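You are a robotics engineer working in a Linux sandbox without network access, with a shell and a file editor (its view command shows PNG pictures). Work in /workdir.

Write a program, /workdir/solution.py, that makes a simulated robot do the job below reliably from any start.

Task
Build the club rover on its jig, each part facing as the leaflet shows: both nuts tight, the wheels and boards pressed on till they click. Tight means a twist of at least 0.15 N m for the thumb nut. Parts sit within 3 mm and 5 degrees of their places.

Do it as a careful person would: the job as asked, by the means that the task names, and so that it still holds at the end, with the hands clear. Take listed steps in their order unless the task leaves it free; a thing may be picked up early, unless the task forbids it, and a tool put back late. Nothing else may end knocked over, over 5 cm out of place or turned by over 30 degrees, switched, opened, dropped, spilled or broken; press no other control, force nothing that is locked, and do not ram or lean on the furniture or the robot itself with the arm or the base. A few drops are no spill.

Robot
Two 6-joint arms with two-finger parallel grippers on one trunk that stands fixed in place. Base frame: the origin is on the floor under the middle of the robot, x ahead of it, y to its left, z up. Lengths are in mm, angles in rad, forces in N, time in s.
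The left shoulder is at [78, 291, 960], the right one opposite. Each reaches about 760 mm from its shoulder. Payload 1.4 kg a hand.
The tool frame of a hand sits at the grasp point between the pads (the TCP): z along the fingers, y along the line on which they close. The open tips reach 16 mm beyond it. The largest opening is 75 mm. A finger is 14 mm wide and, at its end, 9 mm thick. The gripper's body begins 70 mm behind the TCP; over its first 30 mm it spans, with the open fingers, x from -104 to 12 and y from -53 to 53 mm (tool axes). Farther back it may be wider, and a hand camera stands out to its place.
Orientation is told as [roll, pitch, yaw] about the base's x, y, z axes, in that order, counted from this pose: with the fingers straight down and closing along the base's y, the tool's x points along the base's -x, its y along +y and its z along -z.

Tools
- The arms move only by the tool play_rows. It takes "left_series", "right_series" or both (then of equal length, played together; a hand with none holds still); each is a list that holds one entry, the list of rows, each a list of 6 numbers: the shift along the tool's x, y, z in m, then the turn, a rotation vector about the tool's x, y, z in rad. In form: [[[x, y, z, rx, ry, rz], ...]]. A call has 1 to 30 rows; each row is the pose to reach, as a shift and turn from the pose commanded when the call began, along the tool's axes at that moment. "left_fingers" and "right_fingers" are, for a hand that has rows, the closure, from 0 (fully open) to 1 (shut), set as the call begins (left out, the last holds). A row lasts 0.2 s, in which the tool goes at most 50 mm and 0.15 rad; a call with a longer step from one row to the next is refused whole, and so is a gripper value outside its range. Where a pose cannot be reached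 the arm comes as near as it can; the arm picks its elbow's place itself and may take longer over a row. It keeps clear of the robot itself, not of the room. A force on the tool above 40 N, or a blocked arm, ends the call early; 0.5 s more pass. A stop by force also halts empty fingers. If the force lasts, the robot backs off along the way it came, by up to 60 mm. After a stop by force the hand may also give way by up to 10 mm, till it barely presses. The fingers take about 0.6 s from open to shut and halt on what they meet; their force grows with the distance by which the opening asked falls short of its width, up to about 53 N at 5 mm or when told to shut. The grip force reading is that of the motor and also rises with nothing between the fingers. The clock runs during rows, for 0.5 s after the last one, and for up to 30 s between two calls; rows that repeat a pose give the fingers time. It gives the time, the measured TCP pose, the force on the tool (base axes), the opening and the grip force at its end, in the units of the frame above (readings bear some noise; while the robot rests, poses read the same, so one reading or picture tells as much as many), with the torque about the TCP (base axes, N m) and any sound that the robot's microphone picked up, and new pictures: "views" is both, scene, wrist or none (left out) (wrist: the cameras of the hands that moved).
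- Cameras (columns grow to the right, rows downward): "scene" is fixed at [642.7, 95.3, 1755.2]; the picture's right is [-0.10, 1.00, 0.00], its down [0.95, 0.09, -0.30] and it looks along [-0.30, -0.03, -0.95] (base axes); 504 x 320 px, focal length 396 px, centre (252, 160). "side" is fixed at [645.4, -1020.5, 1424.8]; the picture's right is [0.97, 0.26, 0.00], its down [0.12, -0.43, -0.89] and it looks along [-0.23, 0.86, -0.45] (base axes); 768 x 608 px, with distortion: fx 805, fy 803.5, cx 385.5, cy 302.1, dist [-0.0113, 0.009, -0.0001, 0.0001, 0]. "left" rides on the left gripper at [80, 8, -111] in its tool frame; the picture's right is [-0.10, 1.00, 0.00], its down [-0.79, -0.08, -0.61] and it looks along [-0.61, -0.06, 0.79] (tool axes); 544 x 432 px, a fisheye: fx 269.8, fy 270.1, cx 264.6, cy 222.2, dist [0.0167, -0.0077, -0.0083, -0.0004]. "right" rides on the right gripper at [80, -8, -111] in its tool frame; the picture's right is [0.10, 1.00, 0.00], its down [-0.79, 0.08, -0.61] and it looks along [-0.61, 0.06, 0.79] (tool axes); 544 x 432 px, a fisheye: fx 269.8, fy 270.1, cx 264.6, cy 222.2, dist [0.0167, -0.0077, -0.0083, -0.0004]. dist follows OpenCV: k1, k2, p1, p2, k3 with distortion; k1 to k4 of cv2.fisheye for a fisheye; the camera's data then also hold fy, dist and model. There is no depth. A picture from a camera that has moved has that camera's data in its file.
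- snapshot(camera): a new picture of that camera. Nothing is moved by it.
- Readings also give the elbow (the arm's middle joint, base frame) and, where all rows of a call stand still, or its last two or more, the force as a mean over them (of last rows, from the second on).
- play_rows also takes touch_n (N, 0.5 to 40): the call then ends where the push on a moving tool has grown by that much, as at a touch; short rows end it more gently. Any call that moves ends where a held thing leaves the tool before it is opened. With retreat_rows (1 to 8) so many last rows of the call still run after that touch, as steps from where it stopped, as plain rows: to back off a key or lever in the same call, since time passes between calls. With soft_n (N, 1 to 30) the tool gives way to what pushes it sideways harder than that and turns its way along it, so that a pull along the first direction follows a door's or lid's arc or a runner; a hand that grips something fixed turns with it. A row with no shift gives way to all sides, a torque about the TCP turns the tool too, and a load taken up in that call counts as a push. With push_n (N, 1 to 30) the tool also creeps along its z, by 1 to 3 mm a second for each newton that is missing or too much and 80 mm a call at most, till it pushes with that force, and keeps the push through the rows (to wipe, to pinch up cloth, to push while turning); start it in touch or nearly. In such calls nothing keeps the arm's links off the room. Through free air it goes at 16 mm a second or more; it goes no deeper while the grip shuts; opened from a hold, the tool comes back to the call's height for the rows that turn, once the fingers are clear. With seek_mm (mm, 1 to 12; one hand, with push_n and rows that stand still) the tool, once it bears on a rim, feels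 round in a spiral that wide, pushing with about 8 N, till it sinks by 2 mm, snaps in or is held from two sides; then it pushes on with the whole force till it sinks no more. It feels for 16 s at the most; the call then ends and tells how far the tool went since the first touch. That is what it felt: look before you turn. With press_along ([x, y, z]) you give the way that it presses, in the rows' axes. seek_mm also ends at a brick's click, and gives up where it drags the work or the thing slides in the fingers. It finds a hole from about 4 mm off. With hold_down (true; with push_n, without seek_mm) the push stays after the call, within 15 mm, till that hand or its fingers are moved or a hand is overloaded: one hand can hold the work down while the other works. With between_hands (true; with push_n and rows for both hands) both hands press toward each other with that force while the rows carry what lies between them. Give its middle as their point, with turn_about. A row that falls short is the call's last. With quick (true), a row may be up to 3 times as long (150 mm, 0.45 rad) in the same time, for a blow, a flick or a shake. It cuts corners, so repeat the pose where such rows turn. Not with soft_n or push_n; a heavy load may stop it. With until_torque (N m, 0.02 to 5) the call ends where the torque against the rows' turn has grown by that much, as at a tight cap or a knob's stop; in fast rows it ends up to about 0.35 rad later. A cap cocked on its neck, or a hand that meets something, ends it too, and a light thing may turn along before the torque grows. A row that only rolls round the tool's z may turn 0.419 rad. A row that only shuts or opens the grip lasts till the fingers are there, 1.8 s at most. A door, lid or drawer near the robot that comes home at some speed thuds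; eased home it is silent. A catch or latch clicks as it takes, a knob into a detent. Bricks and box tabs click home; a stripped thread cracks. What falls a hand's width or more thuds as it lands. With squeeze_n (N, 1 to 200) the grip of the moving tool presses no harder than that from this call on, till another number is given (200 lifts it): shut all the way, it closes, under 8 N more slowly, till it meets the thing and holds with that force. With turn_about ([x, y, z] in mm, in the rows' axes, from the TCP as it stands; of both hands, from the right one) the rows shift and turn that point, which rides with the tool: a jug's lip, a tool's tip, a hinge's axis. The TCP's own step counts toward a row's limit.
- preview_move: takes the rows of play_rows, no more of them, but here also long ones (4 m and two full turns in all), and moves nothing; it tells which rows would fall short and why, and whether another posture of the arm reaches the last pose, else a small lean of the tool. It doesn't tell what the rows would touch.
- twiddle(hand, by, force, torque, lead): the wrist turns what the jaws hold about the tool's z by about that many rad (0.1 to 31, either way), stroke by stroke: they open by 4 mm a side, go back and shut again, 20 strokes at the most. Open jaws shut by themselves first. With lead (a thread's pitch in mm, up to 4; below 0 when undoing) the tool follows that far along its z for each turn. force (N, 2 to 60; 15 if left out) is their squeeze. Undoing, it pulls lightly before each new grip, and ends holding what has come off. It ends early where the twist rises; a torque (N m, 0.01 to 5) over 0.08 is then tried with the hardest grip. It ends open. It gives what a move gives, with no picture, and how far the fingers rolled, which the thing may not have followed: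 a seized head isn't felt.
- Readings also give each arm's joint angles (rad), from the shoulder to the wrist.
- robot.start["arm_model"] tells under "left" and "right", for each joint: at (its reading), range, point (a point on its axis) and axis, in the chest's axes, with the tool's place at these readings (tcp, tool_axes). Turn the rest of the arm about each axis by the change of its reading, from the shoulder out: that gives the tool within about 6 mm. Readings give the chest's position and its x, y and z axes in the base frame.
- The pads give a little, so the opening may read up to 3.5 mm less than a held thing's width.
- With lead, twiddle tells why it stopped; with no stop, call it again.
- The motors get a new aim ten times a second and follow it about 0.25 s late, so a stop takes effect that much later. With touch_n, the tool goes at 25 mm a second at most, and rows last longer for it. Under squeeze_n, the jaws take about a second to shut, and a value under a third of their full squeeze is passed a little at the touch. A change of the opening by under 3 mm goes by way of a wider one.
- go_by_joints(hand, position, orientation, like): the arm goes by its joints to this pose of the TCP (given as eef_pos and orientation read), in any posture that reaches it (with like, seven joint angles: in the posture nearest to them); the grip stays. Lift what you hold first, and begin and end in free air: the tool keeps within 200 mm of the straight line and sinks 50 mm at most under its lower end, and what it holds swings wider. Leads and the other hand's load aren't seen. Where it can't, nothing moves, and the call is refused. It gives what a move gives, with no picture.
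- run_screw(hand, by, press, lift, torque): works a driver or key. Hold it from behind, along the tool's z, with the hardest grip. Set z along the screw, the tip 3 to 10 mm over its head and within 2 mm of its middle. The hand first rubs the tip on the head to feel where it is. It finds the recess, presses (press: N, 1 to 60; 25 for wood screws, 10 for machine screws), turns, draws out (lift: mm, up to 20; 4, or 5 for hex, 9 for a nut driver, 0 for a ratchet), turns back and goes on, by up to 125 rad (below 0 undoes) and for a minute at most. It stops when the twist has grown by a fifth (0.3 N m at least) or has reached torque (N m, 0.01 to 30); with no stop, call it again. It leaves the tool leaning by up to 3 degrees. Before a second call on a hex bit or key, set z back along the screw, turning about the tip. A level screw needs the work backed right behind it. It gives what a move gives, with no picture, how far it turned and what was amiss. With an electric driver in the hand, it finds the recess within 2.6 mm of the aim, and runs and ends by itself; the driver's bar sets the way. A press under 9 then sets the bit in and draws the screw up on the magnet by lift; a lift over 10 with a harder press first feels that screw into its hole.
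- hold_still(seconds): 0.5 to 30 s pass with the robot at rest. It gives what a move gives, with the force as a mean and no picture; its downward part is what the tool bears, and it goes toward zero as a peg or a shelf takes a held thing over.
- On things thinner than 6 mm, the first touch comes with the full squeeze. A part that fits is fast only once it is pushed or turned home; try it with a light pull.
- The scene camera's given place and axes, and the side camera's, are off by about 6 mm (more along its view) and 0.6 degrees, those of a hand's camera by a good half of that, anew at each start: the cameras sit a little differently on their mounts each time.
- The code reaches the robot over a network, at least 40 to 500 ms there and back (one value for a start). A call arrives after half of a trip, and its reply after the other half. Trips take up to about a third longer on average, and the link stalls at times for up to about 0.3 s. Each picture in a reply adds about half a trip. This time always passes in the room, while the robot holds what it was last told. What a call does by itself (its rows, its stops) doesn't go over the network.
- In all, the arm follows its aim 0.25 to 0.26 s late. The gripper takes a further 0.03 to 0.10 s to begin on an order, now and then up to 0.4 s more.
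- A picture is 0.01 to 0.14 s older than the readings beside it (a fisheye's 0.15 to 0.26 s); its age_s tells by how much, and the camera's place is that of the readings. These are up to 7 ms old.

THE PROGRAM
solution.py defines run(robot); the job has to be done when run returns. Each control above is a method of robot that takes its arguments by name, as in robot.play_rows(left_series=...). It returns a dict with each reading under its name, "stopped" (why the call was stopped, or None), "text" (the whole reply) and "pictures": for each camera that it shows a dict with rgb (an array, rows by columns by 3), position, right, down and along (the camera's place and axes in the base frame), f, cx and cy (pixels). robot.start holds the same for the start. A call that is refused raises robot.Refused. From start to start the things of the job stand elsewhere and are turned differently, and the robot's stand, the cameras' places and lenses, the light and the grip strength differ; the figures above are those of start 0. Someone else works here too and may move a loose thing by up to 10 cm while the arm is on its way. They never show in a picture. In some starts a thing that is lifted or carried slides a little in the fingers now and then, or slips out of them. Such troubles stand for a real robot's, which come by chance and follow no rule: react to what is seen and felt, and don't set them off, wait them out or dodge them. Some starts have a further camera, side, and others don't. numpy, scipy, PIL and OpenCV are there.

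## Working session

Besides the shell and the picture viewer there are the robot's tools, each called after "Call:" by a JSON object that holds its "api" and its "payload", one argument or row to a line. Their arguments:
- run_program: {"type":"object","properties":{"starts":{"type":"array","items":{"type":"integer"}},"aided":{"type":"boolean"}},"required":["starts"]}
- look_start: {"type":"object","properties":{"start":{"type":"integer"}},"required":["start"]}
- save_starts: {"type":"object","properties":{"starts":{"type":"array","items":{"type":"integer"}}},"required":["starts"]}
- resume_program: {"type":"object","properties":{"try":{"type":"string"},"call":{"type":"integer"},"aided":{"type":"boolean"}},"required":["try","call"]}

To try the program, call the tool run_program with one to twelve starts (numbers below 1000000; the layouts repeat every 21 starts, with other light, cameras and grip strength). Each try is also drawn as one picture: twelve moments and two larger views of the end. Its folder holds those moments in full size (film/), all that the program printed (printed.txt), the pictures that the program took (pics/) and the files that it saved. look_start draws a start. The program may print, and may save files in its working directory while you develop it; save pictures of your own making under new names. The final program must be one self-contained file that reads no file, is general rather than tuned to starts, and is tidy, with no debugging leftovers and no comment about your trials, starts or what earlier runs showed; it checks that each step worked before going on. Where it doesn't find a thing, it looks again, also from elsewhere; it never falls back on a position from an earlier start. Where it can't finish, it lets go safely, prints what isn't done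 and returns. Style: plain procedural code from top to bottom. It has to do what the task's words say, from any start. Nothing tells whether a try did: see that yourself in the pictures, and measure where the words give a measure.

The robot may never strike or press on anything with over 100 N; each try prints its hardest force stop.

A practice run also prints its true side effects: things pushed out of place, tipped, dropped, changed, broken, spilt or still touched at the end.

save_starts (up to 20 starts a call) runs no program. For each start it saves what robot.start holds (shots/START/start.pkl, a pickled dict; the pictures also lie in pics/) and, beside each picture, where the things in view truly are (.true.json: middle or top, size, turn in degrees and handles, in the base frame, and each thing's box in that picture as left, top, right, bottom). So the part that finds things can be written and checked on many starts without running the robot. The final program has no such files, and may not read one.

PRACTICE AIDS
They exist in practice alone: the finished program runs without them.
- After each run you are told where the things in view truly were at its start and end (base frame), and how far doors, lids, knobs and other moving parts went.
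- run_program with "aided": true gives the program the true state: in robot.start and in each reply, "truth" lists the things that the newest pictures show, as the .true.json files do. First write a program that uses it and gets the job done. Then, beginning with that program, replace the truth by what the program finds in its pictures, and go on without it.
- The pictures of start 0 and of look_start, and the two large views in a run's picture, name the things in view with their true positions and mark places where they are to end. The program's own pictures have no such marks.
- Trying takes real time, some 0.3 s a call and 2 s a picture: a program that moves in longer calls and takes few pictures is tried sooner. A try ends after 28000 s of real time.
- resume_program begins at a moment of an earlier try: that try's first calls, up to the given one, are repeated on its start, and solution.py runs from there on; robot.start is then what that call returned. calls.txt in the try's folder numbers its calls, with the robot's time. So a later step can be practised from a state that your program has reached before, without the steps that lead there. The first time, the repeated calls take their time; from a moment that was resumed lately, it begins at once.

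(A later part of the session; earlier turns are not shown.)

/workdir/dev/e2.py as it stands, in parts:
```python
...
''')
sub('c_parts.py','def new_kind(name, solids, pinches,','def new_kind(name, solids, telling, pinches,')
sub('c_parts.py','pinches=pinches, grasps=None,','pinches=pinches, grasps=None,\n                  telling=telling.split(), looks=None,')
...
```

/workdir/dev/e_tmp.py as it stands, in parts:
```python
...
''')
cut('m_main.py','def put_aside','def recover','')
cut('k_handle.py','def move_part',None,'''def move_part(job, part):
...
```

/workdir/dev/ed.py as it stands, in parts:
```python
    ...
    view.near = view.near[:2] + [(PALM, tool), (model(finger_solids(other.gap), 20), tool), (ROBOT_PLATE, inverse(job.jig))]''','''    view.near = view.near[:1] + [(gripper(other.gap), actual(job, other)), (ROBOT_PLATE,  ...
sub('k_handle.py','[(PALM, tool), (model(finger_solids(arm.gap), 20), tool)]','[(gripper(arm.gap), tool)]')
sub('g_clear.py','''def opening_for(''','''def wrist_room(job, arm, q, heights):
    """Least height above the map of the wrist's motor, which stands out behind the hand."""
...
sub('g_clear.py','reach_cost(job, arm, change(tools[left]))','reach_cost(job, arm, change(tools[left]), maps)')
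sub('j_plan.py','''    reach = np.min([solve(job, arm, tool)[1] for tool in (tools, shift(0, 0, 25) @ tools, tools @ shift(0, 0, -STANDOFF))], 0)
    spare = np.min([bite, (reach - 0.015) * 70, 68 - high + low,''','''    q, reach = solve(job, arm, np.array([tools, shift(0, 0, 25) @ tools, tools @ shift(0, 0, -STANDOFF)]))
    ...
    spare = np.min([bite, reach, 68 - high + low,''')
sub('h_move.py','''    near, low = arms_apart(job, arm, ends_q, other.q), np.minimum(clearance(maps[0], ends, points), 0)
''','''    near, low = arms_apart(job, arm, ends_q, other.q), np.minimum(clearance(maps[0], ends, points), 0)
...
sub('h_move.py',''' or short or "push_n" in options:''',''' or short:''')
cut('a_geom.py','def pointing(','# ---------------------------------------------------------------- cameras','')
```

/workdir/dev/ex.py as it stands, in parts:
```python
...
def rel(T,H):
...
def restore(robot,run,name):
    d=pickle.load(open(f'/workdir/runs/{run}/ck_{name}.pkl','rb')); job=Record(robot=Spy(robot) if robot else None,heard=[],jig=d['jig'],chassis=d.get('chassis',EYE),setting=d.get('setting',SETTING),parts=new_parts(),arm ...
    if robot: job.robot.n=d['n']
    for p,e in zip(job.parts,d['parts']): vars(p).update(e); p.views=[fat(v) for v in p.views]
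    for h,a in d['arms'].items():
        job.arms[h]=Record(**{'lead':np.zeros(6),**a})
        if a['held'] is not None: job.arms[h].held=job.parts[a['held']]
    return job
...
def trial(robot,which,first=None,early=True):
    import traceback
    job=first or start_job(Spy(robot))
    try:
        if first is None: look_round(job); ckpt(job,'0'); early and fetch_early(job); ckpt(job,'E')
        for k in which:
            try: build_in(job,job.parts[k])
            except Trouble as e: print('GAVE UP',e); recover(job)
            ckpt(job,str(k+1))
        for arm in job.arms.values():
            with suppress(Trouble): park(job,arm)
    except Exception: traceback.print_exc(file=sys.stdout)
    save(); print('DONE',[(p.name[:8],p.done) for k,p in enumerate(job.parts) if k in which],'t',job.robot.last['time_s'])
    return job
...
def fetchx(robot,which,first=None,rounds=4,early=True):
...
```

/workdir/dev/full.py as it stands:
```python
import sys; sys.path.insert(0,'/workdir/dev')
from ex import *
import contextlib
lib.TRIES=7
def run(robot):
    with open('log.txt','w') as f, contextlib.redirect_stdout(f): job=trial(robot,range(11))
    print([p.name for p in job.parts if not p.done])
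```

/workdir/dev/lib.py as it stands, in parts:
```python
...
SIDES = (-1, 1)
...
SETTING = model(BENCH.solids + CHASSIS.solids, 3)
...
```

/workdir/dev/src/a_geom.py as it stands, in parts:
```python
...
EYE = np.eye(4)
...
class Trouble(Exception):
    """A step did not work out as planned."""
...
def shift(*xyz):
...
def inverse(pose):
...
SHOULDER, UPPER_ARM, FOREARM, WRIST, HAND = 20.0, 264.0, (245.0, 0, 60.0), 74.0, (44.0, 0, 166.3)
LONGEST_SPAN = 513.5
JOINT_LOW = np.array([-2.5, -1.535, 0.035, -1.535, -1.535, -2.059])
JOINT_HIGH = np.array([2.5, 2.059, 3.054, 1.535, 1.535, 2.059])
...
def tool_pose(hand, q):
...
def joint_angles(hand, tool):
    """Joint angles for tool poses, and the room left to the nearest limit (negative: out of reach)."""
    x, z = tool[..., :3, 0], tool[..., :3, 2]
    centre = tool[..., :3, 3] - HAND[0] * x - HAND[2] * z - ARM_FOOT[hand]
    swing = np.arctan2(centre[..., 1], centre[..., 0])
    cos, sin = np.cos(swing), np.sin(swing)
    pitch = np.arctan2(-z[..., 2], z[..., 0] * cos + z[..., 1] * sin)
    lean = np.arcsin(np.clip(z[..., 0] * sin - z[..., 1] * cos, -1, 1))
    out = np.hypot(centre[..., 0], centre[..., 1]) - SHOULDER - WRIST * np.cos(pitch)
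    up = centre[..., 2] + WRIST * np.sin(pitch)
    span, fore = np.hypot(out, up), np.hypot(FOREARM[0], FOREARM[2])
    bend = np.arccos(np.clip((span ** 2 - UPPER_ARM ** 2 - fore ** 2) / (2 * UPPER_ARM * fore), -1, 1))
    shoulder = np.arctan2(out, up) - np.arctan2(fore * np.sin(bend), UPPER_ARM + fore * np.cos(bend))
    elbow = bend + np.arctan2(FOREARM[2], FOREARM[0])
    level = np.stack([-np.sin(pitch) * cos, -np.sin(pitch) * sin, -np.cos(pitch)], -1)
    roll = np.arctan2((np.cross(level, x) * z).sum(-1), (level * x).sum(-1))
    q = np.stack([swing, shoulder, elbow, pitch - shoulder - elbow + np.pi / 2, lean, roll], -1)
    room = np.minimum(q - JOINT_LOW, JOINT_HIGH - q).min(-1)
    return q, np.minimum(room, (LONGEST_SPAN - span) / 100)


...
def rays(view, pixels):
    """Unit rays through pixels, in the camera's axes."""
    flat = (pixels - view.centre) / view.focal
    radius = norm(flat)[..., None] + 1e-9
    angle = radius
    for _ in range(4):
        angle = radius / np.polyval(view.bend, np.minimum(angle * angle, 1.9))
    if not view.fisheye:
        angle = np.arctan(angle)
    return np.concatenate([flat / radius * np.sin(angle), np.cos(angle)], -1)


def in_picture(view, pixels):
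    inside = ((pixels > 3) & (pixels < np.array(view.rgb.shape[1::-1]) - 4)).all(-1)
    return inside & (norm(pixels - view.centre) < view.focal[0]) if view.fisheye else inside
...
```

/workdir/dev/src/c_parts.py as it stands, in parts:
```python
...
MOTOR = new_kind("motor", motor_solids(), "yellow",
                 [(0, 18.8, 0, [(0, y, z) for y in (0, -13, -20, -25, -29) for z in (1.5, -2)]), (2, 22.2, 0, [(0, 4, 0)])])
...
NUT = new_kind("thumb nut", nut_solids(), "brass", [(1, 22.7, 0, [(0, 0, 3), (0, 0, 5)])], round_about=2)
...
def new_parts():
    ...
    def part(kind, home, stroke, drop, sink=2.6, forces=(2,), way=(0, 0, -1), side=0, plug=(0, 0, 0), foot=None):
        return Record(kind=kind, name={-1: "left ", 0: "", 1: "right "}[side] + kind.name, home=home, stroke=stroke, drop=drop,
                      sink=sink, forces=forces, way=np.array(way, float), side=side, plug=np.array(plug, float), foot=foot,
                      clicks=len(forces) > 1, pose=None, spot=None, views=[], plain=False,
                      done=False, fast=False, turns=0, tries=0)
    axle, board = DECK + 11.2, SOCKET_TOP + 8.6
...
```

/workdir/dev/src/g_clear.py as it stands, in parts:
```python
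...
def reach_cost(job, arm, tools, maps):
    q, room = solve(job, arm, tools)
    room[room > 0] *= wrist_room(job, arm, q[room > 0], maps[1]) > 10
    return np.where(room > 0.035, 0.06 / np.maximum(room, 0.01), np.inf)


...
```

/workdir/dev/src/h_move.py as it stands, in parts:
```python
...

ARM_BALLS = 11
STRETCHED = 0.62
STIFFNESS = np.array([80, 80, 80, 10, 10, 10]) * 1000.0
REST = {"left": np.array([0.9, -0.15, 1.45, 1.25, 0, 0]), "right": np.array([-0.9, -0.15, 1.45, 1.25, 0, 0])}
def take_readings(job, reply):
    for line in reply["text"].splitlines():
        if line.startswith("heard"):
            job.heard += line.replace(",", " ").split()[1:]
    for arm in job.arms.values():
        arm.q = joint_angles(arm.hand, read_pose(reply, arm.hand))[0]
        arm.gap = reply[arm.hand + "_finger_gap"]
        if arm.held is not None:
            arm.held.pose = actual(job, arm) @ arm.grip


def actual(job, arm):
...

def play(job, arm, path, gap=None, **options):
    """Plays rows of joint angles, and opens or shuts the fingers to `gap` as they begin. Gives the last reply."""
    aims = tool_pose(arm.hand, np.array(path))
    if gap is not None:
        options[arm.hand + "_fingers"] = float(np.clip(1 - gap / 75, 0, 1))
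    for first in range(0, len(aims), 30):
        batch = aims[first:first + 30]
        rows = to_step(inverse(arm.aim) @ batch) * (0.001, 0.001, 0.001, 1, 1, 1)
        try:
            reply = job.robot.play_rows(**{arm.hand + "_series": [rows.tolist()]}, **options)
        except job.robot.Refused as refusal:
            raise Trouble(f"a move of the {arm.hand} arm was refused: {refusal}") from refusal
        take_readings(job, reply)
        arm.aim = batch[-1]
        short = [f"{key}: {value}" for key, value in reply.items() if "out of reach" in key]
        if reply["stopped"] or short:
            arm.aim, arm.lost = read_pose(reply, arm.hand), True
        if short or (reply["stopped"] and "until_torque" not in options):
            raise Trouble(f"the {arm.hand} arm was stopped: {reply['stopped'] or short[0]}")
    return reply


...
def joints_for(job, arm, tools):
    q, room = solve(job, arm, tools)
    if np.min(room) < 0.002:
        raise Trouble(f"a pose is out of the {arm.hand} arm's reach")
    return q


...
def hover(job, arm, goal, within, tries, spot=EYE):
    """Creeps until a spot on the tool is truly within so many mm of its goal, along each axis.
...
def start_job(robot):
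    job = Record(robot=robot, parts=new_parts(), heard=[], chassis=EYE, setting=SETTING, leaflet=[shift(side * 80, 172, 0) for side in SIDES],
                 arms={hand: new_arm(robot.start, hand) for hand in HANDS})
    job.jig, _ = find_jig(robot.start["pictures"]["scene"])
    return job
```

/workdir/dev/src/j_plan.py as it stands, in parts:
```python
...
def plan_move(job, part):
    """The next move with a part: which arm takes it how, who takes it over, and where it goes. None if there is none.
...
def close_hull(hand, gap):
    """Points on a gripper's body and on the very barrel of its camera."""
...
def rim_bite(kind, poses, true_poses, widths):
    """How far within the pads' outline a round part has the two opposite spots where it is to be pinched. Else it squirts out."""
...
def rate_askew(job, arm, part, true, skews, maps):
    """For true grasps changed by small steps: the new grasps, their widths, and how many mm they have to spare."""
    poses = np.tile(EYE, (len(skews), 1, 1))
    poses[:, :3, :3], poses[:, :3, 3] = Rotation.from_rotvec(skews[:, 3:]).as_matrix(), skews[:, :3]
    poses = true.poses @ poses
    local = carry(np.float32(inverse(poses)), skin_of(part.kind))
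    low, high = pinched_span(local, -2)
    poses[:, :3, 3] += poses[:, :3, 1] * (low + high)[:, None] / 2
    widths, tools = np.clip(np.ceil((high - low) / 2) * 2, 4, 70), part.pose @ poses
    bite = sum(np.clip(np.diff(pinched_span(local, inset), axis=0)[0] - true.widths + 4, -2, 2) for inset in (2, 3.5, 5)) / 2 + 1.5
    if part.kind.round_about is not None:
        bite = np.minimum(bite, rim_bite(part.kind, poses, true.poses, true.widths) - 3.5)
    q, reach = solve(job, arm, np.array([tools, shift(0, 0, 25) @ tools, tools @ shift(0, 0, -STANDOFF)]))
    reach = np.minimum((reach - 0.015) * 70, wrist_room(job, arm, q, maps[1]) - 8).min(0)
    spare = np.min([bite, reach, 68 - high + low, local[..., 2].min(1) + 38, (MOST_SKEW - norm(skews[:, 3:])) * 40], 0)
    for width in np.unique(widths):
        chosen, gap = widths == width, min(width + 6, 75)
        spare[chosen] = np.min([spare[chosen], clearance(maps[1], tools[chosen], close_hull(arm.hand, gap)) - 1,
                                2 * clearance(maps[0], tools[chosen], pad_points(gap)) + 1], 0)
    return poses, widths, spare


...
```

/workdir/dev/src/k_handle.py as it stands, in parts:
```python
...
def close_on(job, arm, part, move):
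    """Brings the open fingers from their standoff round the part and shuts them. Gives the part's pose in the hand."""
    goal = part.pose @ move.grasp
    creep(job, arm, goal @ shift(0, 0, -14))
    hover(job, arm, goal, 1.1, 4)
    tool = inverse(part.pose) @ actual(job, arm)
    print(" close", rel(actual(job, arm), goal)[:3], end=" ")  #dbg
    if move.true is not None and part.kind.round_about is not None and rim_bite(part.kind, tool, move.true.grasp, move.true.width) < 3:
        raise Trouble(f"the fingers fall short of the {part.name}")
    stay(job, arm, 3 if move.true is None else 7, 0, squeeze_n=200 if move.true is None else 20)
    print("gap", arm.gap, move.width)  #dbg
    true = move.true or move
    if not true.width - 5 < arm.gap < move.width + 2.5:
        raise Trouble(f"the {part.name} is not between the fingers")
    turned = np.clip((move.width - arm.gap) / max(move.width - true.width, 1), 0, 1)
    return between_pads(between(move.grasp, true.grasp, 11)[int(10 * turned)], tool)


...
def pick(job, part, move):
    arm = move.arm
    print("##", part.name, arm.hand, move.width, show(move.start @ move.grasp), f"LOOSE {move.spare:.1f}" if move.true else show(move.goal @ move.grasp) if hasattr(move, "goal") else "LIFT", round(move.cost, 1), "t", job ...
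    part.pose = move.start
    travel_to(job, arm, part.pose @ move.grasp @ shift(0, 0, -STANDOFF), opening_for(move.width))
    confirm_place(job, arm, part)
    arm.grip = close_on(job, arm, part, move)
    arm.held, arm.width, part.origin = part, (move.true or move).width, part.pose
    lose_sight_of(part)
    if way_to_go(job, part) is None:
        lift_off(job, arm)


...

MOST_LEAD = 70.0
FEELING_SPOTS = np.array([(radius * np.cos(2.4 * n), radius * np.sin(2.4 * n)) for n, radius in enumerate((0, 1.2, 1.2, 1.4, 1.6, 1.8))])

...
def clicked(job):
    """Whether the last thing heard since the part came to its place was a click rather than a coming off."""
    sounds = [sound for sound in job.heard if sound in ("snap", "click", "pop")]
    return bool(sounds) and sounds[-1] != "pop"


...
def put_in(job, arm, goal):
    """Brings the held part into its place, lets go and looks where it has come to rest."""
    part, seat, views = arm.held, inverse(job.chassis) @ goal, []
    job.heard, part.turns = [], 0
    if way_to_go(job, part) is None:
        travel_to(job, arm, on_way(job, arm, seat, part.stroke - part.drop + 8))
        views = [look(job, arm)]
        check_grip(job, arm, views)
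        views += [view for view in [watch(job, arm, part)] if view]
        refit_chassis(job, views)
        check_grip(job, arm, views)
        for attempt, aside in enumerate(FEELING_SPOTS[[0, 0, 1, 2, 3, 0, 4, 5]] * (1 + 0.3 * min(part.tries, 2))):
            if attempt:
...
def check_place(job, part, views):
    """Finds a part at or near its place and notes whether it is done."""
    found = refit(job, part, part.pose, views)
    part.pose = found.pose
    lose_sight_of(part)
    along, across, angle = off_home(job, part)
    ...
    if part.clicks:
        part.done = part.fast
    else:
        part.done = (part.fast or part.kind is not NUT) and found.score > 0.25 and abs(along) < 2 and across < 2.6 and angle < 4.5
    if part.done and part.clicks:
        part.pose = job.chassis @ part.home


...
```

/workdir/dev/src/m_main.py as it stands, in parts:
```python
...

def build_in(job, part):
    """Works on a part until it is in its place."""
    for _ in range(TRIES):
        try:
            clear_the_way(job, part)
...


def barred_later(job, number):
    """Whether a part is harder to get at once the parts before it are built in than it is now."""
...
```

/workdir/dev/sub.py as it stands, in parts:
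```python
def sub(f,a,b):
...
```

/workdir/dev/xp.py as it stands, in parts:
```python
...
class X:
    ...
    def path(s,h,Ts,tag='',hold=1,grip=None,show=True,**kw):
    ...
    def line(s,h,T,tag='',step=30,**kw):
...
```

```bash
cd /workdir; grep -n -A12 "^## controller" runs/053_start269/log.txt | head -30 | cut -c1-330; echo; grep -n -A22 "^## left thumb nut" runs/053_start269/log.txt | head -40 | cut -c1-330; echo; grep -A32 "^## line sensor left 28.7 cX" runs/053_start279/log.txt | cut -c1-330; grep -A22 "^## sonar" runs/053_start277/log.txt | cut -c1-330
```

```text
111:## controller right 43.9 cX t15@51 cX t15@-91 2.4 t 1144.8
112- refit 0.61 [1.   0.59 1.37] True [-0.1 -0.1  0.1  0.  -0.   0.3] close [ 0.1 -0.3 -1.2] gap 42.9 43.9
113- grip 0.49 185 [ 0.3  0.2 -0.8  1.3  1.6  0.7]
114- watch 370 0.0 [ 0.3  0.8 -0.6] grip 0.37 353 [-1.8  1.7  0.5  0.4 -0.   0. ]
115-  hover [-0.4 -0.   7.3  0.   0.2  0.1]  [-1.3 -0.   4.4]  [-1. -0.  4.]  [-0.5  1.   4. ]  [-0.2 -1.   3.1]  [ 1.1  2.3 -0.6]  True
116-  push 2.0 [ 1.3  2.2 -1.6]  push 4.0 [ 0.5  1.6 -1.7]  push 7.0 [ 0.6  0.5 -2.2]  push 10.0 [ 0.7  0.8 -3.1]
117- grip 0.35 329 [ 1.6 -1.6 -0.1  0.3 -0.1 -0.5]
118- END 0.37 [0.1 0.1 0.5] chassis [-0.2  0.2 -0.1] []
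119:## controller right 43.9 cX t0@127 cX t0@-175 1.3 t 1221.5
120- refit 0.63 [1.   0.63 2.32] True [-0.1  0.2  0.3 -0.8 -0.4 -0. ] close [0.1 0.6 0.9]  >> 481 ['heard: snap'] gap 42.9 43.9
121-  push 2.0 [-0.2 -0.6 -1.5]  push 4.0 [-0.1 -0.1 -1.7]  push 7.0 [ 0.1  0.3 -2.4]  push 10.0 [ 0.8  1.  -3.6]
122- END 0.64 [1.3 0.4 1.1] chassis [0.1 0.1 0.1] []
123:## controller right 43.9 cX t4@93 cX t5@91 1.2 t 1251.6
124- refit 0.64 [1.   0.63 2.32] True [ 0.1 -0.  -0.1  0.9  0.3 -0. ] close [-0.5 -0.7  0.1] gap 42.9 43.9
125-  push 2.0 [-0.7  0.6 -1.4]  push 4.0 [-0.5  0.7 -1.6]  push 7.0 [-0.8  0.  -1.8]  push 10.0 [-0.2  0.3 -2.6]
126- END 0.66 [0.8 0.3 0.4] chassis [0.  0.2 0.1] []
127:## controller right 43.9 cX t0@174 cX t0@-178 1.2 t 1281.4
128- refit 0.63 [1.   0.64 2.36] True [-0.   0.3  0.2 -0.8 -0.7 -0.3] close [0.2 0.9 1.1] gap 43.2 43.9
129-  push 2.0 [-0.6 -1.4 -1. ]  push 4.0 [-0.7 -1.7 -1.3]  push 7.0 [-0.3 -1.7 -2.4]  push 10.0 [ 0.3 -1.4 -3.2]
130- END 0.64 [1.3 0.4 1. ] chassis [ 0.3  0.1 -0. ] []
131:## controller right 43.9 cX t4@90 cX t5@91 1.2 t 1303.7
132- refit 0.64 [1.   0.65 2.29] True [ 0.   0.2 -0.4  0.9  0.6  0.2] close [-0.4 -0.   0. ] gap 43.0 43.9
133-  push 2.0 [-0.8 -0.  -3.3]  push 4.0 [-0.9 -1.  -3.5]  push 7.0 [-0.6 -0.3 -3.9]  push 10.0 [-0.2 -0.8 -4.5]
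134- END 0.63 [0.7 0.2 0.4] chassis [ 0.1  0.1 -0. ] []
135:## controller right 43.9 cX t0@120 cX t0@-178 1.2 t 1328.9
136- refit 0.63 [1.   0.63 2.41] True [-0.1  0.4 -0.1 -0.7 -0.4 -0.2] close [ 0.9  0.3 -0.3] gap 42.8 43.9
137-  push 2.0 [-0.6 -1.1 -2.4]  push 4.0 [-0.2 -0.  -2.9]  push 7.0 [-0.3  0.6 -3.1]  push 10.0 [ 0.5  0.9 -4.3]
138- END 0.62 [1.5 0.5 0.9] chassis [0.3 0.1 0. ] []
139:## controller right 43.9 cX t4@94 cX t5@91 1.2 t 1352.5
140- refit 0.65 [1.   0.65 2.33] True [ 0.   0.2 -0.4  0.9  0.5  0.1] close [ 0.6 -0.3  0.4] gap 43.2 43.9

61:## left thumb nut left 24.0 cX t55@104 LOOSE -1.4 11.4 t 498.6
62- refit 0.7 [0.54 0.65 1.01] True [-0.7  0.1  0.2  0.   0.  -3.1]a pose is out of the left arm's reach; trying again
63- closely left thumb nut [-225.  158.  747.] [0.47 1.51 1.33]
64-no hand can get at the left thumb nut; trying again
65- closely left thumb nut [-220.  157.  747.] [0.68 1.11 1.03]
66- closely left thumb nut [-222.  158.  747.] [0.51 1.05 1.37]
67:## left thumb nut right 24.0 cY t53@159 LOOSE -0.4 9.8 t 570.0
68-the right arm finds no clear way; trying again
69- closely left thumb nut [-218.  157.  749.] [0.67 1.27 1.23]
70:## left thumb nut right 24.0 cY t54@156 LOOSE -1.2 10.5 t 608.6
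71- refit 0.64 [0.88 0.63 1.54] True [ 0.1 -0.1 -0.1 -0.  -0.  -0.8] >> 250 ['stopped in row 7 (right hand): the force on the tool passed its limit at 40 N (the readings are from after the stop); the commanded pose is now the me']  close [-4.  -0.1 -0.5] the fingers fall short of the left thumb nut; trying again
72- closely left thumb nut [-222.  158.  747.] [0.8  2.17 1.48]
73:## left thumb nut right 24.0 cY t54@157 LOOSE -1.7 10.9 t 653.1
74- refit 0.75 [0.94 0.67 1.58] True [-0.   0.3 -0.2  0.  -0.   0.7]a pose is out of the right arm's reach; trying again
75- closely left thumb nut [-223.  159.  746.] [0.75 1.86 1.54]
76:## left thumb nut left 24.0 cX t54@102 LOOSE -1.0 10.5 t 698.9
77- refit 0.69 [0.55 0.65 0.84] True [-0.1  0.1 -0.1 -0.   0.  -1.5]a pose is out of the left arm's reach; trying again
78- closely left thumb nut [-224.  159.  746.] [0.73 1.4  1.39]
79:## left thumb nut left 24.0 cX t54@104 LOOSE -0.6 10.2 t 735.4
80- refit 0.67 [0.56 0.65 0.66] True [-0.2  0.1 -0.2 -0.   0.  -3.1]a pose is out of the left arm's reach; trying again
81-GAVE UP the left thumb nut could not be built in
82-CKPT 5 300 t 771.8
83- closely right thumb nut [-95. -21. 757.] [0.67 1.43 1.48]
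84-## right thumb nut right 22.7 cY t20@174 cY t20@165 1.4 t 778.6
85- refit 0.61 [0.98 0.67 1.06] True [-0.   0.2 -0.   0.   0.   1.2] close [ 0.2 -0.4 -0.4] gap 21.1 22.7
86- grip 0.47 96 [ 2.7 -0.2  3.3  0.3  2.3 -0.2]
87- watch 370 0.2 [ 0.7  0.5 -0.5] grip 0.5 146 [-0.7  0.8  0.5 -0.4 -1.3 -0.2]
88-  hover [-0.3 -0.1  8.   0.   0.1  0.2]  [ 0.9 -0.3  2.4]  True
89-  push 2.0 [ 0.3 -0.1  0.6]
90- END 0.52 [4.3 0.3 2. ] chassis [ 0.6  0.2 -0.6] []
91-## tighten right cX t0@127 144 t 828.4
92- [138 0.07 g21.9 z-0.2] [138 0.11 g21.6 z-2.4] [138 0.08 g21.1 z0.3] [138 0.10 g21.6 z-0.4] [138 0.07 g21.3 z-0.3] [138 0.06 g21.6 z-0.5] [138 0.05 g21.5 z-0.2] [138 0.11 g21.5 z0.3] [138 0.11 g21.6 z0.3] [138 0.03 g20.9 z0.8] [138 0.04 g21.8 z-0.6] [138 0.10 g21.4 z0.4] [138 0.14 g21.2 z0.4] [138 0.07 g21.6 z-0.3] [138 0.14 
93- watch 370 0.0 [ 0.5  0.7 -0.5] END 0.64 [-0.8  0.1  1.6] chassis [ 0.4 -0.4  0.3] []
94-CKPT 6 390 t 1051.9
95-## left wheel right 56 cY t36@167 cY t45@-144 3.1 t 1051.9
96- refit 0.77 [0.92 0.79 1.98] True [ 0.   0.2 -0.1  0.9 -1.6 -0.6] close [ 0.2  0.7 -0.2] gap 54.2 56
97- grip 0.71 118 [ 1.3  0.1  0.3 -0.5  2.1 -0.2]
98- watch 260 0.1 [ 0.4  0.8 -0.5] grip 0.68 329 [-1.1  0.9 -0.2 -1.2 -2.6  0.1]
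99-  hover [-8.8 -0.1 -2.8 -0.3 -0.1 -0.1]  [-1.5  0.1 -0.5]  True
100-  push 2.0 [ 1.2  1.3 -0.3] >> 409 ['heard: snap']   push 3.5 [ 2.7  1.9 -0.6] snap

## line sensor left 28.7 cX t10@60 cY t10@180 1.0 t 1172.8
 refit 0.65 [1.   0.68 2.04] True [ 0.1 -0.1 -0.2  0.   0.  -0. ] close [ 0.2 -0.1 -2.9] gap 27.9 28.7
 grip 0.57 192 [-0.   0.2 -0.3 -0.2 -0.3 -0.4]
 watch 370 0.4 [-0.4 -0.7 -0.5] grip 0.4 387 [-0.2 -0.5  0.7 -0.3 -0.4 -0.1]
  hover [-0.  -0.4  6.1  0.1  0.  -0.1]  [ 1.2 -0.7 -1.2]  True
 >> 512 ['heard: snap']   push 2.0 [ 0.4  0.  -1.3] snap
 >> 513 ['heard: pop']  END 0.39 [1.2 0.7 0.7] chassis [-0.2  0.2 -0.2] ['snap', 'pop']
## line sensor left 28.7 cY t1@163 cY t0@72 1.0 t 1213.6
 refit 0.6 [1.   0.6  2.17] True [ 0.5 -0.1  0.3 -0.4 -0.8  0.3] close [ 0.4 -0.2  0.9] gap 27.9 28.7
 >> 526 ['heard: snap']   push 2.0 [-0.2 -0.8 -3.9] snap
 END 0.61 [1.  0.6 0.6] chassis [-0.3 -0.  -0.1] ['snap']
CKPT 10 531 t 1232.1
 closely sonar [ 110. -114.  758.] [0.55 2.93 1.63]
## sonar right 21.0 cY t25@-180 cX t40@138 8.2 t 1245.7
 refit 0.5 [1.   0.53 1.83] True [-0.  -0.1  0.1  0.  -0.   0.1] close [ 0.6 -0.6  0.3] gap 19.6 21.0
## over to 13.4 cY t65@23 cY t10@0
 grip 0.57 202 [ 0.5  0.7  1.  -1.  -0.4  0.6]
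 offered 0.49 101 [ 2.8 -1.5  1.3 -0.7  1.8  1.8]
 offered 0.53 96 [-0.3  0.2  0.1 -0.2 -0.8 -0.6]
 close [ 0.1 -0.9  0.2] gap 11.4 13.4
 grip 0.56 69 [ 0.4 -0.2 -0.6 -0.2 -0.7 -0.7]
 grip 0.62 71 [ 0.4  0.2 -0.8 -0.1  0.3  0.3]
 watch 310 0.0 [-0.5 -0.6 -0.5] grip 0.43 292 [ 0.6 -0.3  0.1 -0.4 -0.2 -0.4]
  hover [-1.   2.3 11.4  0.4  0.1  0. ]  [-0.1 -3.5  3.2]  True
  push 4.0 [-0.4 -3.6  2.4]  push 7.5 [-0.6 -4.   1.2]  push 10.5 [-1.4 -4.1  0.8]  push 13.0 [-1.1 -4.7 -0.7]
 grip 0.41 299 [-0.7  0.4 -0.3 -0.4 -0.6  0.2]
 lacking -3.4417725
 grip 0.42 321 [-0.1 -0.   0.2 -0.1 -0.9 -0.1]
  hover [ 2.4 -2.4  4.6 -0.6 -0.2  0. ]  [ 0.1 -0.1  3.6]  True
  push 4.0 [-2.6 -0.3  1.7]  push 7.5 [-3.2 -0.9 -0.7]  push 10.5 [-3.7 -1.3 -2.2] >> 588 ['heard: snap']   push 13.0 [-3.8 -1.1 -5.3] snap
 END 0.41 [-1.1  0.5  1.2] chassis [-0.5 -0.4  0.1] ['snap']
CKPT 11 594 t 1364.5
DONE [('battery ', np.True_), ('left mot', np.True_), ('right mo', np.True_), ('clamp', np.True_), ('left thu', np.True_), ('right th', np.True_), ('left whe', True), ('right wh', True), ('controll', True), ('line sen', True), ('sonar', True)] t 1375.9
## sonar right 21.0 cY t5@-158 cY t30@-118 7.1 t 1011.9
 refit 0.54 [1.   0.65 2.26] True [ 0.   0.1 -0.   0.  -0.  -0. ] close [0.4 0.1 0.7] gap 20.0 21.0
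## over to 13.4 cZ t59@69 cY t10@180
 grip 0.57 205 [ 0.5 -0.4 -0.6 -0.4  2.1 -0.6]
 offered 0.38 106 [ 1.7  0.5 -1.2 -0.7  2.7 -0.7]
 offered 0.36 116 [ 0.6  0.2 -0.5  1.2 -0.5 -0.7]
 close [-0.9 -0.5  0.1] gap 11.4 13.4
 grip 0.37 105 [-1.6 -0.2 -1.7 -0.1 -1.7  0.5]
 grip 0.42 108 [ 0.9 -0.  -1.8 -0.1  1.3  0. ]
 watch 370 0.4 [-0.3 -0.8 -0.5] grip 0.42 301 [ 1.5 -0.2  0.2 -0.4  1.1 -0.4]
  hover [-0.2 -1.   7.2 -0.3 -0.2 -0.2]  [0.4 0.2 4.3]  True
  push 4.0 [ 0.9 -0.1  3.4]  push 7.5 [ 1.2 -0.6  2.4]  push 10.5 [ 3.  -0.2  2.4]  push 13.0 [ 2.5 -0.3  1.7]
 grip 0.42 275 [-1.3  0.4 -0.2 -0.5 -1.6 -0.2]
 lacking -3.4389038
 grip 0.43 281 [-0.1 -0.   0.3 -0.7  0.7 -0.4]
  hover [-0.3  0.1  9.   0.3  0.2 -0. ]  [ 0.6 -0.7  3.5]  True
  push 4.0 [ 1.7 -0.5  2.7]  push 7.5 [ 1.2 -1.3  1.6]  push 10.5 [ 2.4 -1.2  1. ] >> 473 ['heard: snap']   push 13.0 [ 3.8 -0.1 -4.6] snap
 END 0.38 [-1.5  0.3  2.7] chassis [-0.  -0.3 -0. ] ['snap']
CKPT 11 479 t 1126.0
DONE [('battery ', np.True_), ('left mot', np.True_), ('right mo', np.True_), ('clamp', np.True_), ('left thu', np.True_), ('right th', np.True_), ('left whe', True), ('right wh', True), ('controll', True), ('line sen', True), ('sonar', True)] t 1142.0
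```

```bash
cd /workdir/dev; python3 - <<'E'
from sub import *
sub('a_geom.py','''    return q, np.minimum(room, (LONGEST_SPAN - span) / 100)''','''    return q, np.minimum(room, (UPPER_ARM + fore - span) / 100)''')
sub('a_geom.py','''LONGEST_SPAN = 513.5
''','')
sub('h_move.py','''STRETCHED = 0.62
''','''STRETCHED, STRAIGHTEST = 0.62, 0.47
''')
sub('h_move.py','''def play(job, arm, path, gap=None, **options):''','''def bent(q):
    """Joint angles with the elbow no straighter than the arm follows well, and the hand pointing as before."""
    return q + np.maximum(STRAIGHTEST - q[..., 2:3], 0) * (0, -0.49, 1, -0.51, 0, 0)


def play(job, arm, path, gap=None, **options):''')
sub('h_move.py','''tool_pose(arm.hand, np.array(path))''','''tool_pose(arm.hand, bent(np.array(path)))''')
sub('h_move.py','''        raise Trouble(f"a pose is out of the {arm.hand} arm's reach")
    return q''','''        raise Trouble(f"a pose is out of the {arm.hand} arm's reach")
    return bent(q)''')
sub('h_move.py','''            job.heard += line.replace(",", " ").split()[1:]
''','''            sounds = [CLICKS[word] for word in line.replace(",", " ").split() if word in CLICKS]
            job.heard, job.clicks = job.heard + sounds, job.clicks + sum(sounds)
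''')
sub('h_move.py','''ARM_BALLS = 11
''','''ARM_BALLS = 11
CLICKS = {"snap": 1, "click": 1, "pop": -1}
''')
sub('h_move.py','''heard=[], chassis=EYE, setting=SETTING, leaflet=[shift(side * 80, 172, 0) for side in SIDES],
                 arms=''','''heard=[], clicks=0, chassis=EYE, setting=SETTING,
                 leaflet=[shift(side * 80, 172, 0) for side in SIDES], arms=''')
sub('g_clear.py','np.where(room > 0.035,','np.where(room > 0.045,')
sub('j_plan.py','(reach - 0.015) * 70','(reach - 0.04) * 100')
sub('j_plan.py','true.widths) - 3.5)','true.widths) - 3)')
sub('j_plan.py','close_hull(arm.hand, gap)) - 1,','close_hull(arm.hand, gap)) - 0.5,')
sub('k_handle.py','''    hover(job, arm, goal, 1.1, 4)
    tool = inverse(part.pose) @ actual(job, arm)
    print(" close", rel(actual(job, arm), goal)[:3], end=" ")  #dbg
    if move.true is not None and part.kind.round_about is not None and rim_bite(part.kind, tool, move.true.grasp, move.true.width) < 3:
        raise Trouble(f"the fingers fall short of the {part.name}")
''','''    for _ in range(4):
        hover(job, arm, goal, 1.1, 4)
        tool = inverse(part.pose) @ actual(job, arm)
        print(" close", rel(actual(job, arm), goal)[:3], rim_bite(part.kind, tool, move.true.grasp, move.true.width).round(1) if move.true else "", end=" ")  #dbg
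        if move.true is None or part.kind.round_about is None or rim_bite(part.kind, tool, move.true.grasp, move.true.width) > 2.3:
            break
    else:
        raise Trouble(f"the fingers fall short of the {part.name}")
''')
sub('k_handle.py','''    part.pose = move.start
''','''    part.pose, job.heard = move.start, []
''')
sub('k_handle.py','''    job.heard, part.turns = [], 0
''','''    part.turns = 0
''')
sub('k_handle.py','''    """Whether the last thing heard since the part came to its place was a click rather than a coming off."""
    sounds = [sound for sound in job.heard if sound in ("snap", "click", "pop")]
    return bool(sounds) and sounds[-1] != "pop"
''','''    """Whether the last thing heard since the part was taken was a click rather than a coming off."""
    return job.heard[-1:] == [1]
''')
sub('k_handle.py','''    """Finds a part at or near its place and notes whether it is done."""''','''    """Finds a part at or near its place and notes whether it is done.

    A part that is seen to be home, and gives no click however often it is pressed, has clicked unheard.
    """''')
sub('k_handle.py','''        part.done = part.fast
    else:
        part.done = (part.fast or part.kind is not NUT) and found.score > 0.25 and abs(along) < 2 and across < 2.6 and angle < 4.5
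''','''        part.presses = (part.presses + 1) * (part.plain and along < 2)
        part.done = part.fast or part.presses >= MOST_PRESSES
    else:
        level = angle < (6.5 if part.kind is MOTOR else 4.5)
        part.done = (part.fast or part.kind is not NUT) and found.score > 0.25 and abs(along) < 2 and across < 2.6 and level
''')
sub('k_handle.py','''MOST_LEAD = 70.0
''','''MOST_LEAD, MOST_PRESSES = 70.0, 4
''')
sub('c_parts.py','turns=0, tries=0','turns=0, presses=0, tries=0')
sub('m_main.py','''def barred_later(''','''def press_again(job):
    """If something was heard to come off, presses the wheels and boards in turn till as many have clicked as are on."""
    fitted = [part for part in job.parts if part.clicks and part.done]
    for part in fitted[-2::-1] + fitted[::-1]:
        if job.clicks >= len(fitted):
            break
        move = plan_move(job, part)
        if move is not None and move.final and move.taker is None:
            print("PRESS AGAIN", job.clicks, len(fitted))  #dbg
            part.done, part.presses = False, MOST_PRESSES - 1
            build_in(job, part)
    job.clicks = len(fitted)


def barred_later(''')
sub('m_main.py','''            build_in(job, part)
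    except Exception''','''            build_in(job, part)
            press_again(job)
    except Exception''')
E
sed -i "s/try: build_in(job,job.parts\[k\])/try: build_in(job,job.parts[k]); press_again(job)/; s/heard=\[\],jig=d/heard=[],clicks=sum(p['done'] for p in d['parts'][6:]),jig=d/" ex.py
python3 build.py; grep -n "def locate" -A48 src/i_search.py; grep -n "def lose_sight_of" -A12 src/*.py
```

```text
298:def locate(job, part):
299-    """Makes sure of how a loose part lies. If it isn't where it was, it is sought round about, then on the whole bench."""
300-    if part.pose is not None and part.plain:
301-        return
302-    for radius in (0, 140, 1000, 1000)[0 if part.spot is not None else 2:]:
303-        if radius:
304-            part.pose = None
305-            views = survey(job, bench_points(UP if part.spot is None else part.spot, radius))
306-            if not find_part(job, part, views):
307-                continue
308-        found = look_closely(job, part, part.spot, part.views)
309-        if convincing(found):
310-            return note_place(job, part, found)
311-    part.pose = None
312-    raise Trouble(f"the {part.name} is nowhere to be seen")
313-
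314-
315-def lose_sight_of(part):
316-    """What was known about a part's pose no longer holds."""
317-    part.views, part.plain = [], False
318-    if part.pose is not None:
319-        part.spot = carry(part.pose, part.kind.middle)
src/i_search.py:315:def lose_sight_of(part):
src/i_search.py-316-    """What was known about a part's pose no longer holds."""
src/i_search.py-317-    part.views, part.plain = [], False
src/i_search.py-318-    if part.pose is not None:
src/i_search.py-319-        part.spot = carry(part.pose, part.kind.middle)
```

```bash
cd /workdir; cat > solution.py <<'E'
import sys; sys.path.insert(0,'/workdir/dev')
from ex import *
import contextlib
def run(robot):
    with open('log.txt','w') as f, contextlib.redirect_stdout(f): job=fetchx(robot,[4],rounds=6,early=False)
E
```

```text
(no output)
```

Call:
{"api": "run_program", "payload": {
  "starts": [269,290,311,332]
}}

```text
start 269: the program ran to its end; ended at 196 s after 58 calls; force stops 0; side effects: none; picture: runs/054_start269/film.png
truly, at the start (base frame, mm): battery holder middle [728.0, 178.0, 761.0], turned 95.0 degrees; gear motor middle [486.0, 132.0, 761.0], turned 36.0 degrees; gear motor middle [264.0, -90.0, 761.0], turned 53.0 degrees; motor clamp middle [556.0, 208.0, 762.0], turned -135.0 degrees; thumb nut middle [481.0, 49.0, 757.0], turned 172.0 degrees; thumb nut middle [698.0, 13.0, 747.0], turned -151.0 degrees; drive wheel middle [587.0, 36.0, 778.0], turned 135.0 degrees; drive wheel middle [360.0, -191.0, 778.0], turned -45.0 degrees; controller board middle [485.0, -164.0, 762.0], turned 7.0 degrees; line sensor middle [347.0, -322.0, 762.0], turned -4.0 degrees; sonar module middle [292.0, -12.0, 758.0], turned 6.0 degrees; rover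 chassis middle [428.0, -32.0, 787.0], turned -135.0 degrees; green work board middle [421.0, -25.0, 757.0], turned -135.0 degrees; knurled nut middle [194.0, -399.0, 757.0], turned 135.0 degrees; rover leaflet middle [630.0, -234.0, 873.0], turned -135.0 degrees
truly, at the end (base frame, mm): battery holder middle [728.0, 178.0, 761.0], turned 95.0 degrees; gear motor middle [486.0, 132.0, 761.0], turned 36.0 degrees; gear motor middle [264.0, -90.0, 761.0], turned 53.0 degrees; motor clamp middle [556.0, 208.0, 762.0], turned -135.0 degrees; thumb nut middle [481.0, 49.0, 757.0], turned 172.0 degrees; thumb nut middle [351.0, -113.0, 757.0], turned 162.0 degrees; drive wheel middle [587.0, 36.0, 778.0], turned 135.0 degrees; drive wheel middle [360.0, -191.0, 778.0], turned -45.0 degrees; controller board middle [485.0, -164.0, 762.0], turned 7.0 degrees; line sensor middle [347.0, -322.0, 762.0], turned -4.0 degrees; sonar module middle [292.0, -12.0, 758.0], turned 6.0 degrees; rover chassis middle [428.0, -32.0, 787.0], turned -135.0 degrees; green work board middle [421.0, -25.0, 757.0], turned -135.0 degrees; rover leaflet middle [630.0, -234.0, 873.0], turned -135.0 degrees; knurled nut middle [194.0, -399.0, 757.0], turned 135.0 degrees; class computer middle [213.0, -552.0, 777.0], turned -45.0 degrees
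truly, parts that move: brown mailer right front ear turns from 90 (shut) to 0 (open) degrees: -0 at the start, -0 to -0 on the way, -0 at the end

start 290: the program ran to its end; ended at 234 s after 77 calls; force stops 0; side effects: none; picture: runs/054_start290/film.png
truly, at the start (base frame, mm): battery holder middle [728.0, 178.0, 761.0], turned 95.0 degrees; gear motor middle [486.0, 132.0, 761.0], turned 36.0 degrees; gear motor middle [264.0, -90.0, 761.0], turned 53.0 degrees; motor clamp middle [556.0, 208.0, 762.0], turned -135.0 degrees; thumb nut middle [481.0, 49.0, 757.0], turned 172.0 degrees; thumb nut middle [698.0, 13.0, 747.0], turned -151.0 degrees; drive wheel middle [587.0, 36.0, 778.0], turned 135.0 degrees; drive wheel middle [360.0, -191.0, 778.0], turned -45.0 degrees; controller board middle [485.0, -164.0, 762.0], turned 7.0 degrees; line sensor middle [347.0, -322.0, 762.0], turned -4.0 degrees; sonar module middle [292.0, -12.0, 758.0], turned 6.0 degrees; rover chassis middle [428.0, -32.0, 787.0], turned -135.0 degrees; green work board middle [421.0, -25.0, 757.0], turned -135.0 degrees; rover leaflet middle [630.0, -234.0, 873.0], turned -135.0 degrees; knurled nut middle [194.0, -399.0, 757.0], turned 135.0 degrees
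truly, at the end (base frame, mm): battery holder middle [728.0, 178.0, 761.0], turned 95.0 degrees; gear motor middle [486.0, 132.0, 761.0], turned 36.0 degrees; gear motor middle [264.0, -90.0, 761.0], turned 53.0 degrees; motor clamp middle [556.0, 208.0, 762.0], turned -135.0 degrees; thumb nut middle [481.0, 49.0, 757.0], turned 172.0 degrees; thumb nut middle [350.0, -111.0, 757.0], turned 160.0 degrees; drive wheel middle [587.0, 36.0, 778.0], turned 135.0 degrees; drive wheel middle [360.0, -191.0, 778.0], turned -45.0 degrees; controller board middle [485.0, -164.0, 762.0], turned 7.0 degrees; line sensor middle [347.0, -322.0, 762.0], turned -4.0 degrees; sonar module middle [292.0, -12.0, 758.0], turned 6.0 degrees; rover chassis middle [428.0, -32.0, 787.0], turned -135.0 degrees; green work board middle [421.0, -25.0, 757.0], turned -135.0 degrees; rover leaflet middle [630.0, -234.0, 873.0], turned -135.0 degrees; knurled nut middle [194.0, -399.0, 757.0], turned 135.0 degrees; class computer middle [213.0, -552.0, 777.0], turned -45.0 degrees

start 311: the program ran to its end; ended at 199 s after 60 calls; force stops 0; side effects: none; picture: runs/054_start311/film.png
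truly, at the start (base frame, mm): battery holder middle [728.0, 178.0, 761.0], turned 95.0 degrees; gear motor middle [486.0, 132.0, 761.0], turned 36.0 degrees; gear motor middle [264.0, -90.0, 761.0], turned 53.0 degrees; motor clamp middle [556.0, 208.0, 762.0], turned -135.0 degrees; thumb nut middle [481.0, 49.0, 757.0], turned 172.0 degrees; thumb nut middle [698.0, 13.0, 747.0], turned -151.0 degrees; drive wheel middle [587.0, 36.0, 778.0], turned 135.0 degrees; drive wheel middle [360.0, -191.0, 778.0], turned -45.0 degrees; controller board middle [485.0, -164.0, 762.0], turned 7.0 degrees; line sensor middle [347.0, -322.0, 762.0], turned -4.0 degrees; sonar module middle [292.0, -12.0, 758.0], turned 6.0 degrees; rover chassis middle [428.0, -32.0, 787.0], turned -135.0 degrees; green work board middle [421.0, -25.0, 757.0], turned -135.0 degrees; knurled nut middle [194.0, -399.0, 757.0], turned 135.0 degrees; rover leaflet middle [630.0, -234.0, 873.0], turned -135.0 degrees
truly, at the end (base frame, mm): battery holder middle [728.0, 178.0, 761.0], turned 95.0 degrees; gear motor middle [486.0, 132.0, 761.0], turned 38.0 degrees; gear motor middle [264.0, -90.0, 761.0], turned 52.0 degrees; motor clamp middle [556.0, 208.0, 762.0], turned -135.0 degrees; thumb nut middle [481.0, 49.0, 757.0], turned 172.0 degrees; thumb nut middle [312.0, 36.0, 757.0], turned -62.0 degrees; drive wheel middle [587.0, 36.0, 778.0], turned 135.0 degrees; drive wheel middle [360.0, -191.0, 778.0], turned -45.0 degrees; controller board middle [485.0, -164.0, 762.0], turned 7.0 degrees; line sensor middle [347.0, -322.0, 762.0], turned -4.0 degrees; sonar module middle [292.0, -12.0, 758.0], turned 6.0 degrees; rover chassis middle [428.0, -33.0, 787.0], turned -135.0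 degrees; green work board middle [421.0, -25.0, 757.0], turned -135.0 degrees; rover leaflet middle [630.0, -234.0, 873.0], turned -135.0 degrees

start 332: the program ran to its end; ended at 169 s after 54 calls; force stops 0; side effects: none; picture: runs/054_start332/film.png
truly, at the start (base frame, mm): battery holder middle [728.0, 178.0, 761.0], turned 95.0 degrees; gear motor middle [486.0, 132.0, 761.0], turned 36.0 degrees; gear motor middle [264.0, -90.0, 761.0], turned 53.0 degrees; motor clamp middle [556.0, 208.0, 762.0], turned -135.0 degrees; thumb nut middle [481.0, 49.0, 757.0], turned 172.0 degrees; thumb nut middle [698.0, 13.0, 747.0], turned -151.0 degrees; drive wheel middle [587.0, 36.0, 778.0], turned 135.0 degrees; drive wheel middle [360.0, -191.0, 778.0], turned -45.0 degrees; controller board middle [485.0, -164.0, 762.0], turned 7.0 degrees; line sensor middle [347.0, -322.0, 762.0], turned -4.0 degrees; sonar module middle [292.0, -12.0, 758.0], turned 6.0 degrees; rover chassis middle [428.0, -32.0, 787.0], turned -135.0 degrees; green work board middle [421.0, -25.0, 757.0], turned -135.0 degrees; knurled nut middle [194.0, -399.0, 757.0], turned 135.0 degrees; rover leaflet middle [630.0, -234.0, 873.0], turned -135.0 degrees
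truly, at the end (base frame, mm): battery holder middle [728.0, 178.0, 761.0], turned 95.0 degrees; gear motor middle [486.0, 132.0, 761.0], turned 36.0 degrees; gear motor middle [264.0, -90.0, 761.0], turned 53.0 degrees; motor clamp middle [556.0, 208.0, 762.0], turned -135.0 degrees; thumb nut middle [481.0, 49.0, 757.0], turned 172.0 degrees; thumb nut middle [351.0, -110.0, 757.0], turned 162.0 degrees; drive wheel middle [587.0, 36.0, 778.0], turned 135.0 degrees; drive wheel middle [360.0, -191.0, 778.0], turned -45.0 degrees; controller board middle [485.0, -164.0, 762.0], turned 7.0 degrees; line sensor middle [347.0, -322.0, 762.0], turned -4.0 degrees; sonar module middle [292.0, -12.0, 758.0], turned 6.0 degrees; rover chassis middle [428.0, -32.0, 787.0], turned -135.0 degrees; green work board middle [421.0, -25.0, 757.0], turned -135.0 degrees; rover leaflet middle [630.0, -234.0, 873.0], turned -135.0 degrees; knurled nut middle [194.0, -399.0, 757.0], turned 135.0 degrees; core stand middle [470.0, -127.0, 577.0], turned -135.0 degrees
```

```bash
cd /workdir; for r in runs/054*; do echo == $r; cut -c1-300 $r/log.txt | grep -v CKPT; done
```

```text
== runs/054_start269
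leaflet [  0. 180.] 0 2.67 0.3
 closely left thumb nut [-223.  157.  747.] [0.68 1.65 1.36]
AT left thumb nut [-223.  158.  747.] [ 0. -0.  1.] yaw -45.0
## left thumb nut left 24.0 cX t54@103 LOOSE -0.7 10.5 t 124.3
 refit 0.72 [0.56 0.69 0.64] True [ 0.  -0.1  0.1 -0.  -0.  -0.3] close [0.9 0.9 0.9] 1.5  close [0.5 0.5 0.9] 1.6  close [0.1 0.4 0.8] 1.6  close [ 0.1  0.2 -0.4] 2.7 gap 22.5 24.0
 grip 0.75 37 [-0.7  0.2 -1.2 -2.3 -3.3  0.8]
 grip 0.54 40 [-0.  -0.1  0.2  0.  -0.6  0. ]
 closely left thumb nut [110.   0. 757.] [0.72 1.78 1.25]
AT left thumb nut [112.   2. 757.] [ 0. -0.  1.] yaw -103.0
READY 1.2
DONE t 194.6
== runs/054_start290
leaflet [  0. 185.] 0 3.06 0.34
 closely left thumb nut [-223.  158.  747.] [0.71 1.97 1.33]
AT left thumb nut [-223.  159.  747.] [-0.  0.  1.] yaw -157.0
## left thumb nut right 24.0 cY t54@149 LOOSE -0.5 11.0 t 122.3
 refit 0.69 [0.78 0.68 1.72] True [ 0.2  0.1  0.   0.  -0.  -0.3] close [-0.5 -0.9  0.8] 1.9  close [-0.1 -0.5  0.4] 2.0  close [-0.3 -0.7  1. ] 1.8  close [-0.3  0.3  0.9] 2.2 the fingers fall short of the left thumb nut ; again
 closely left thumb nut [-223.  159.  747.] [0.7  1.73 1.67]
AT left thumb nut [-223.  159.  746.] [-0.  0.  1.] yaw -162.0
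## left thumb nut left 24.0 cX t54@105 LOOSE -1.3 10.8 t 173.0
 refit 0.64 [0.52 0.29 0.85] True [-0.   0.  -0.  -0.   0.   0.9] close [-0.4 -0.2  0.3] 1.5  close [-0.5  0.4  0.9] 1.6  close [ 0.3 -0.3 -1.9] 2.5 gap 22.0 24.0
 grip 0.76 43 [ 2.8  0.   0.5 -2.2 -5.   0.6]
 grip 0.59 77 [-0.1 -0.1  0.3  0.2 -0.9 -0.2]
 closely left thumb nut [110.   0. 757.] [0.79 2.65 1.59]
AT left thumb nut [112.  -0. 757.] [0. 0. 1.] yaw -157.0
READY 1.3
DONE t 232.7
== runs/054_start311
leaflet [  0. 185.] 0 3.11 0.32
 closely left thumb nut [-222.  159.  746.] [0.47 1.24 1.  ]
 closely left thumb nut [-222.  158.  746.] [0.56 1.1  1.15]
AT left thumb nut [-223.  158.  746.] [-0.  0.  1.] yaw -82.0
## left thumb nut right 24.0 cY t54@151 LOOSE -0.7 10.4 t 131.9
 refit 0.49 [0.78 0.65 1.59] True [ 0.7  0.   0.1  0.  -0.   0.2] close [ 0.8  1.4 -0.2] 2.5 gap 21.8 24.0
 grip 0.78 13 [-2.3 -0.   1.3 -0.6 -1.  -2.8]
 grip 0.56 31 [ 0.3  0.2 -0.4 -0.4  1.6  0.5]
 closely left thumb nut [  30. -130.  757.] [0.69 2.02 1.31]
AT left thumb nut [  34. -131.  757.] [-0.  0.  1.] yaw 42.0
READY 1.1
DONE t 198.1
== runs/054_start332
leaflet [  0. 185.] 0 3.32 0.21
 closely left thumb nut [-224.  157.  746.] [0.58 2.09 1.25]
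AT left thumb nut [-223.  158.  746.] [0. 0. 1.] yaw -55.0
## left thumb nut left 24.0 cX t54@107 LOOSE -0.3 9.6 t 105.8
 refit 0.63 [0.63 0.67 1.16] True [ 0.3  0.1  0.1 -0.   0.   0.4] close [ 0.9  0.2 -0.8] 3.3 gap 21.9 24.0
 grip 0.79 40 [-0.5  0.2 -1.1  1.6 -2.   2.1]
 grip 0.49 45 [-0.3 -0.1  0.2 -0.  -1.2  0. ]
 closely left thumb nut [110.   0. 757.] [0.81 2.65 1.48]
AT left thumb nut [110.   1. 756.] [-0. -0.  1.] yaw -15.0
READY 1.2
DONE t 168.4
```

```bash
cd /workdir; cp dev/full.py solution.py
```

```text
(no output)
```

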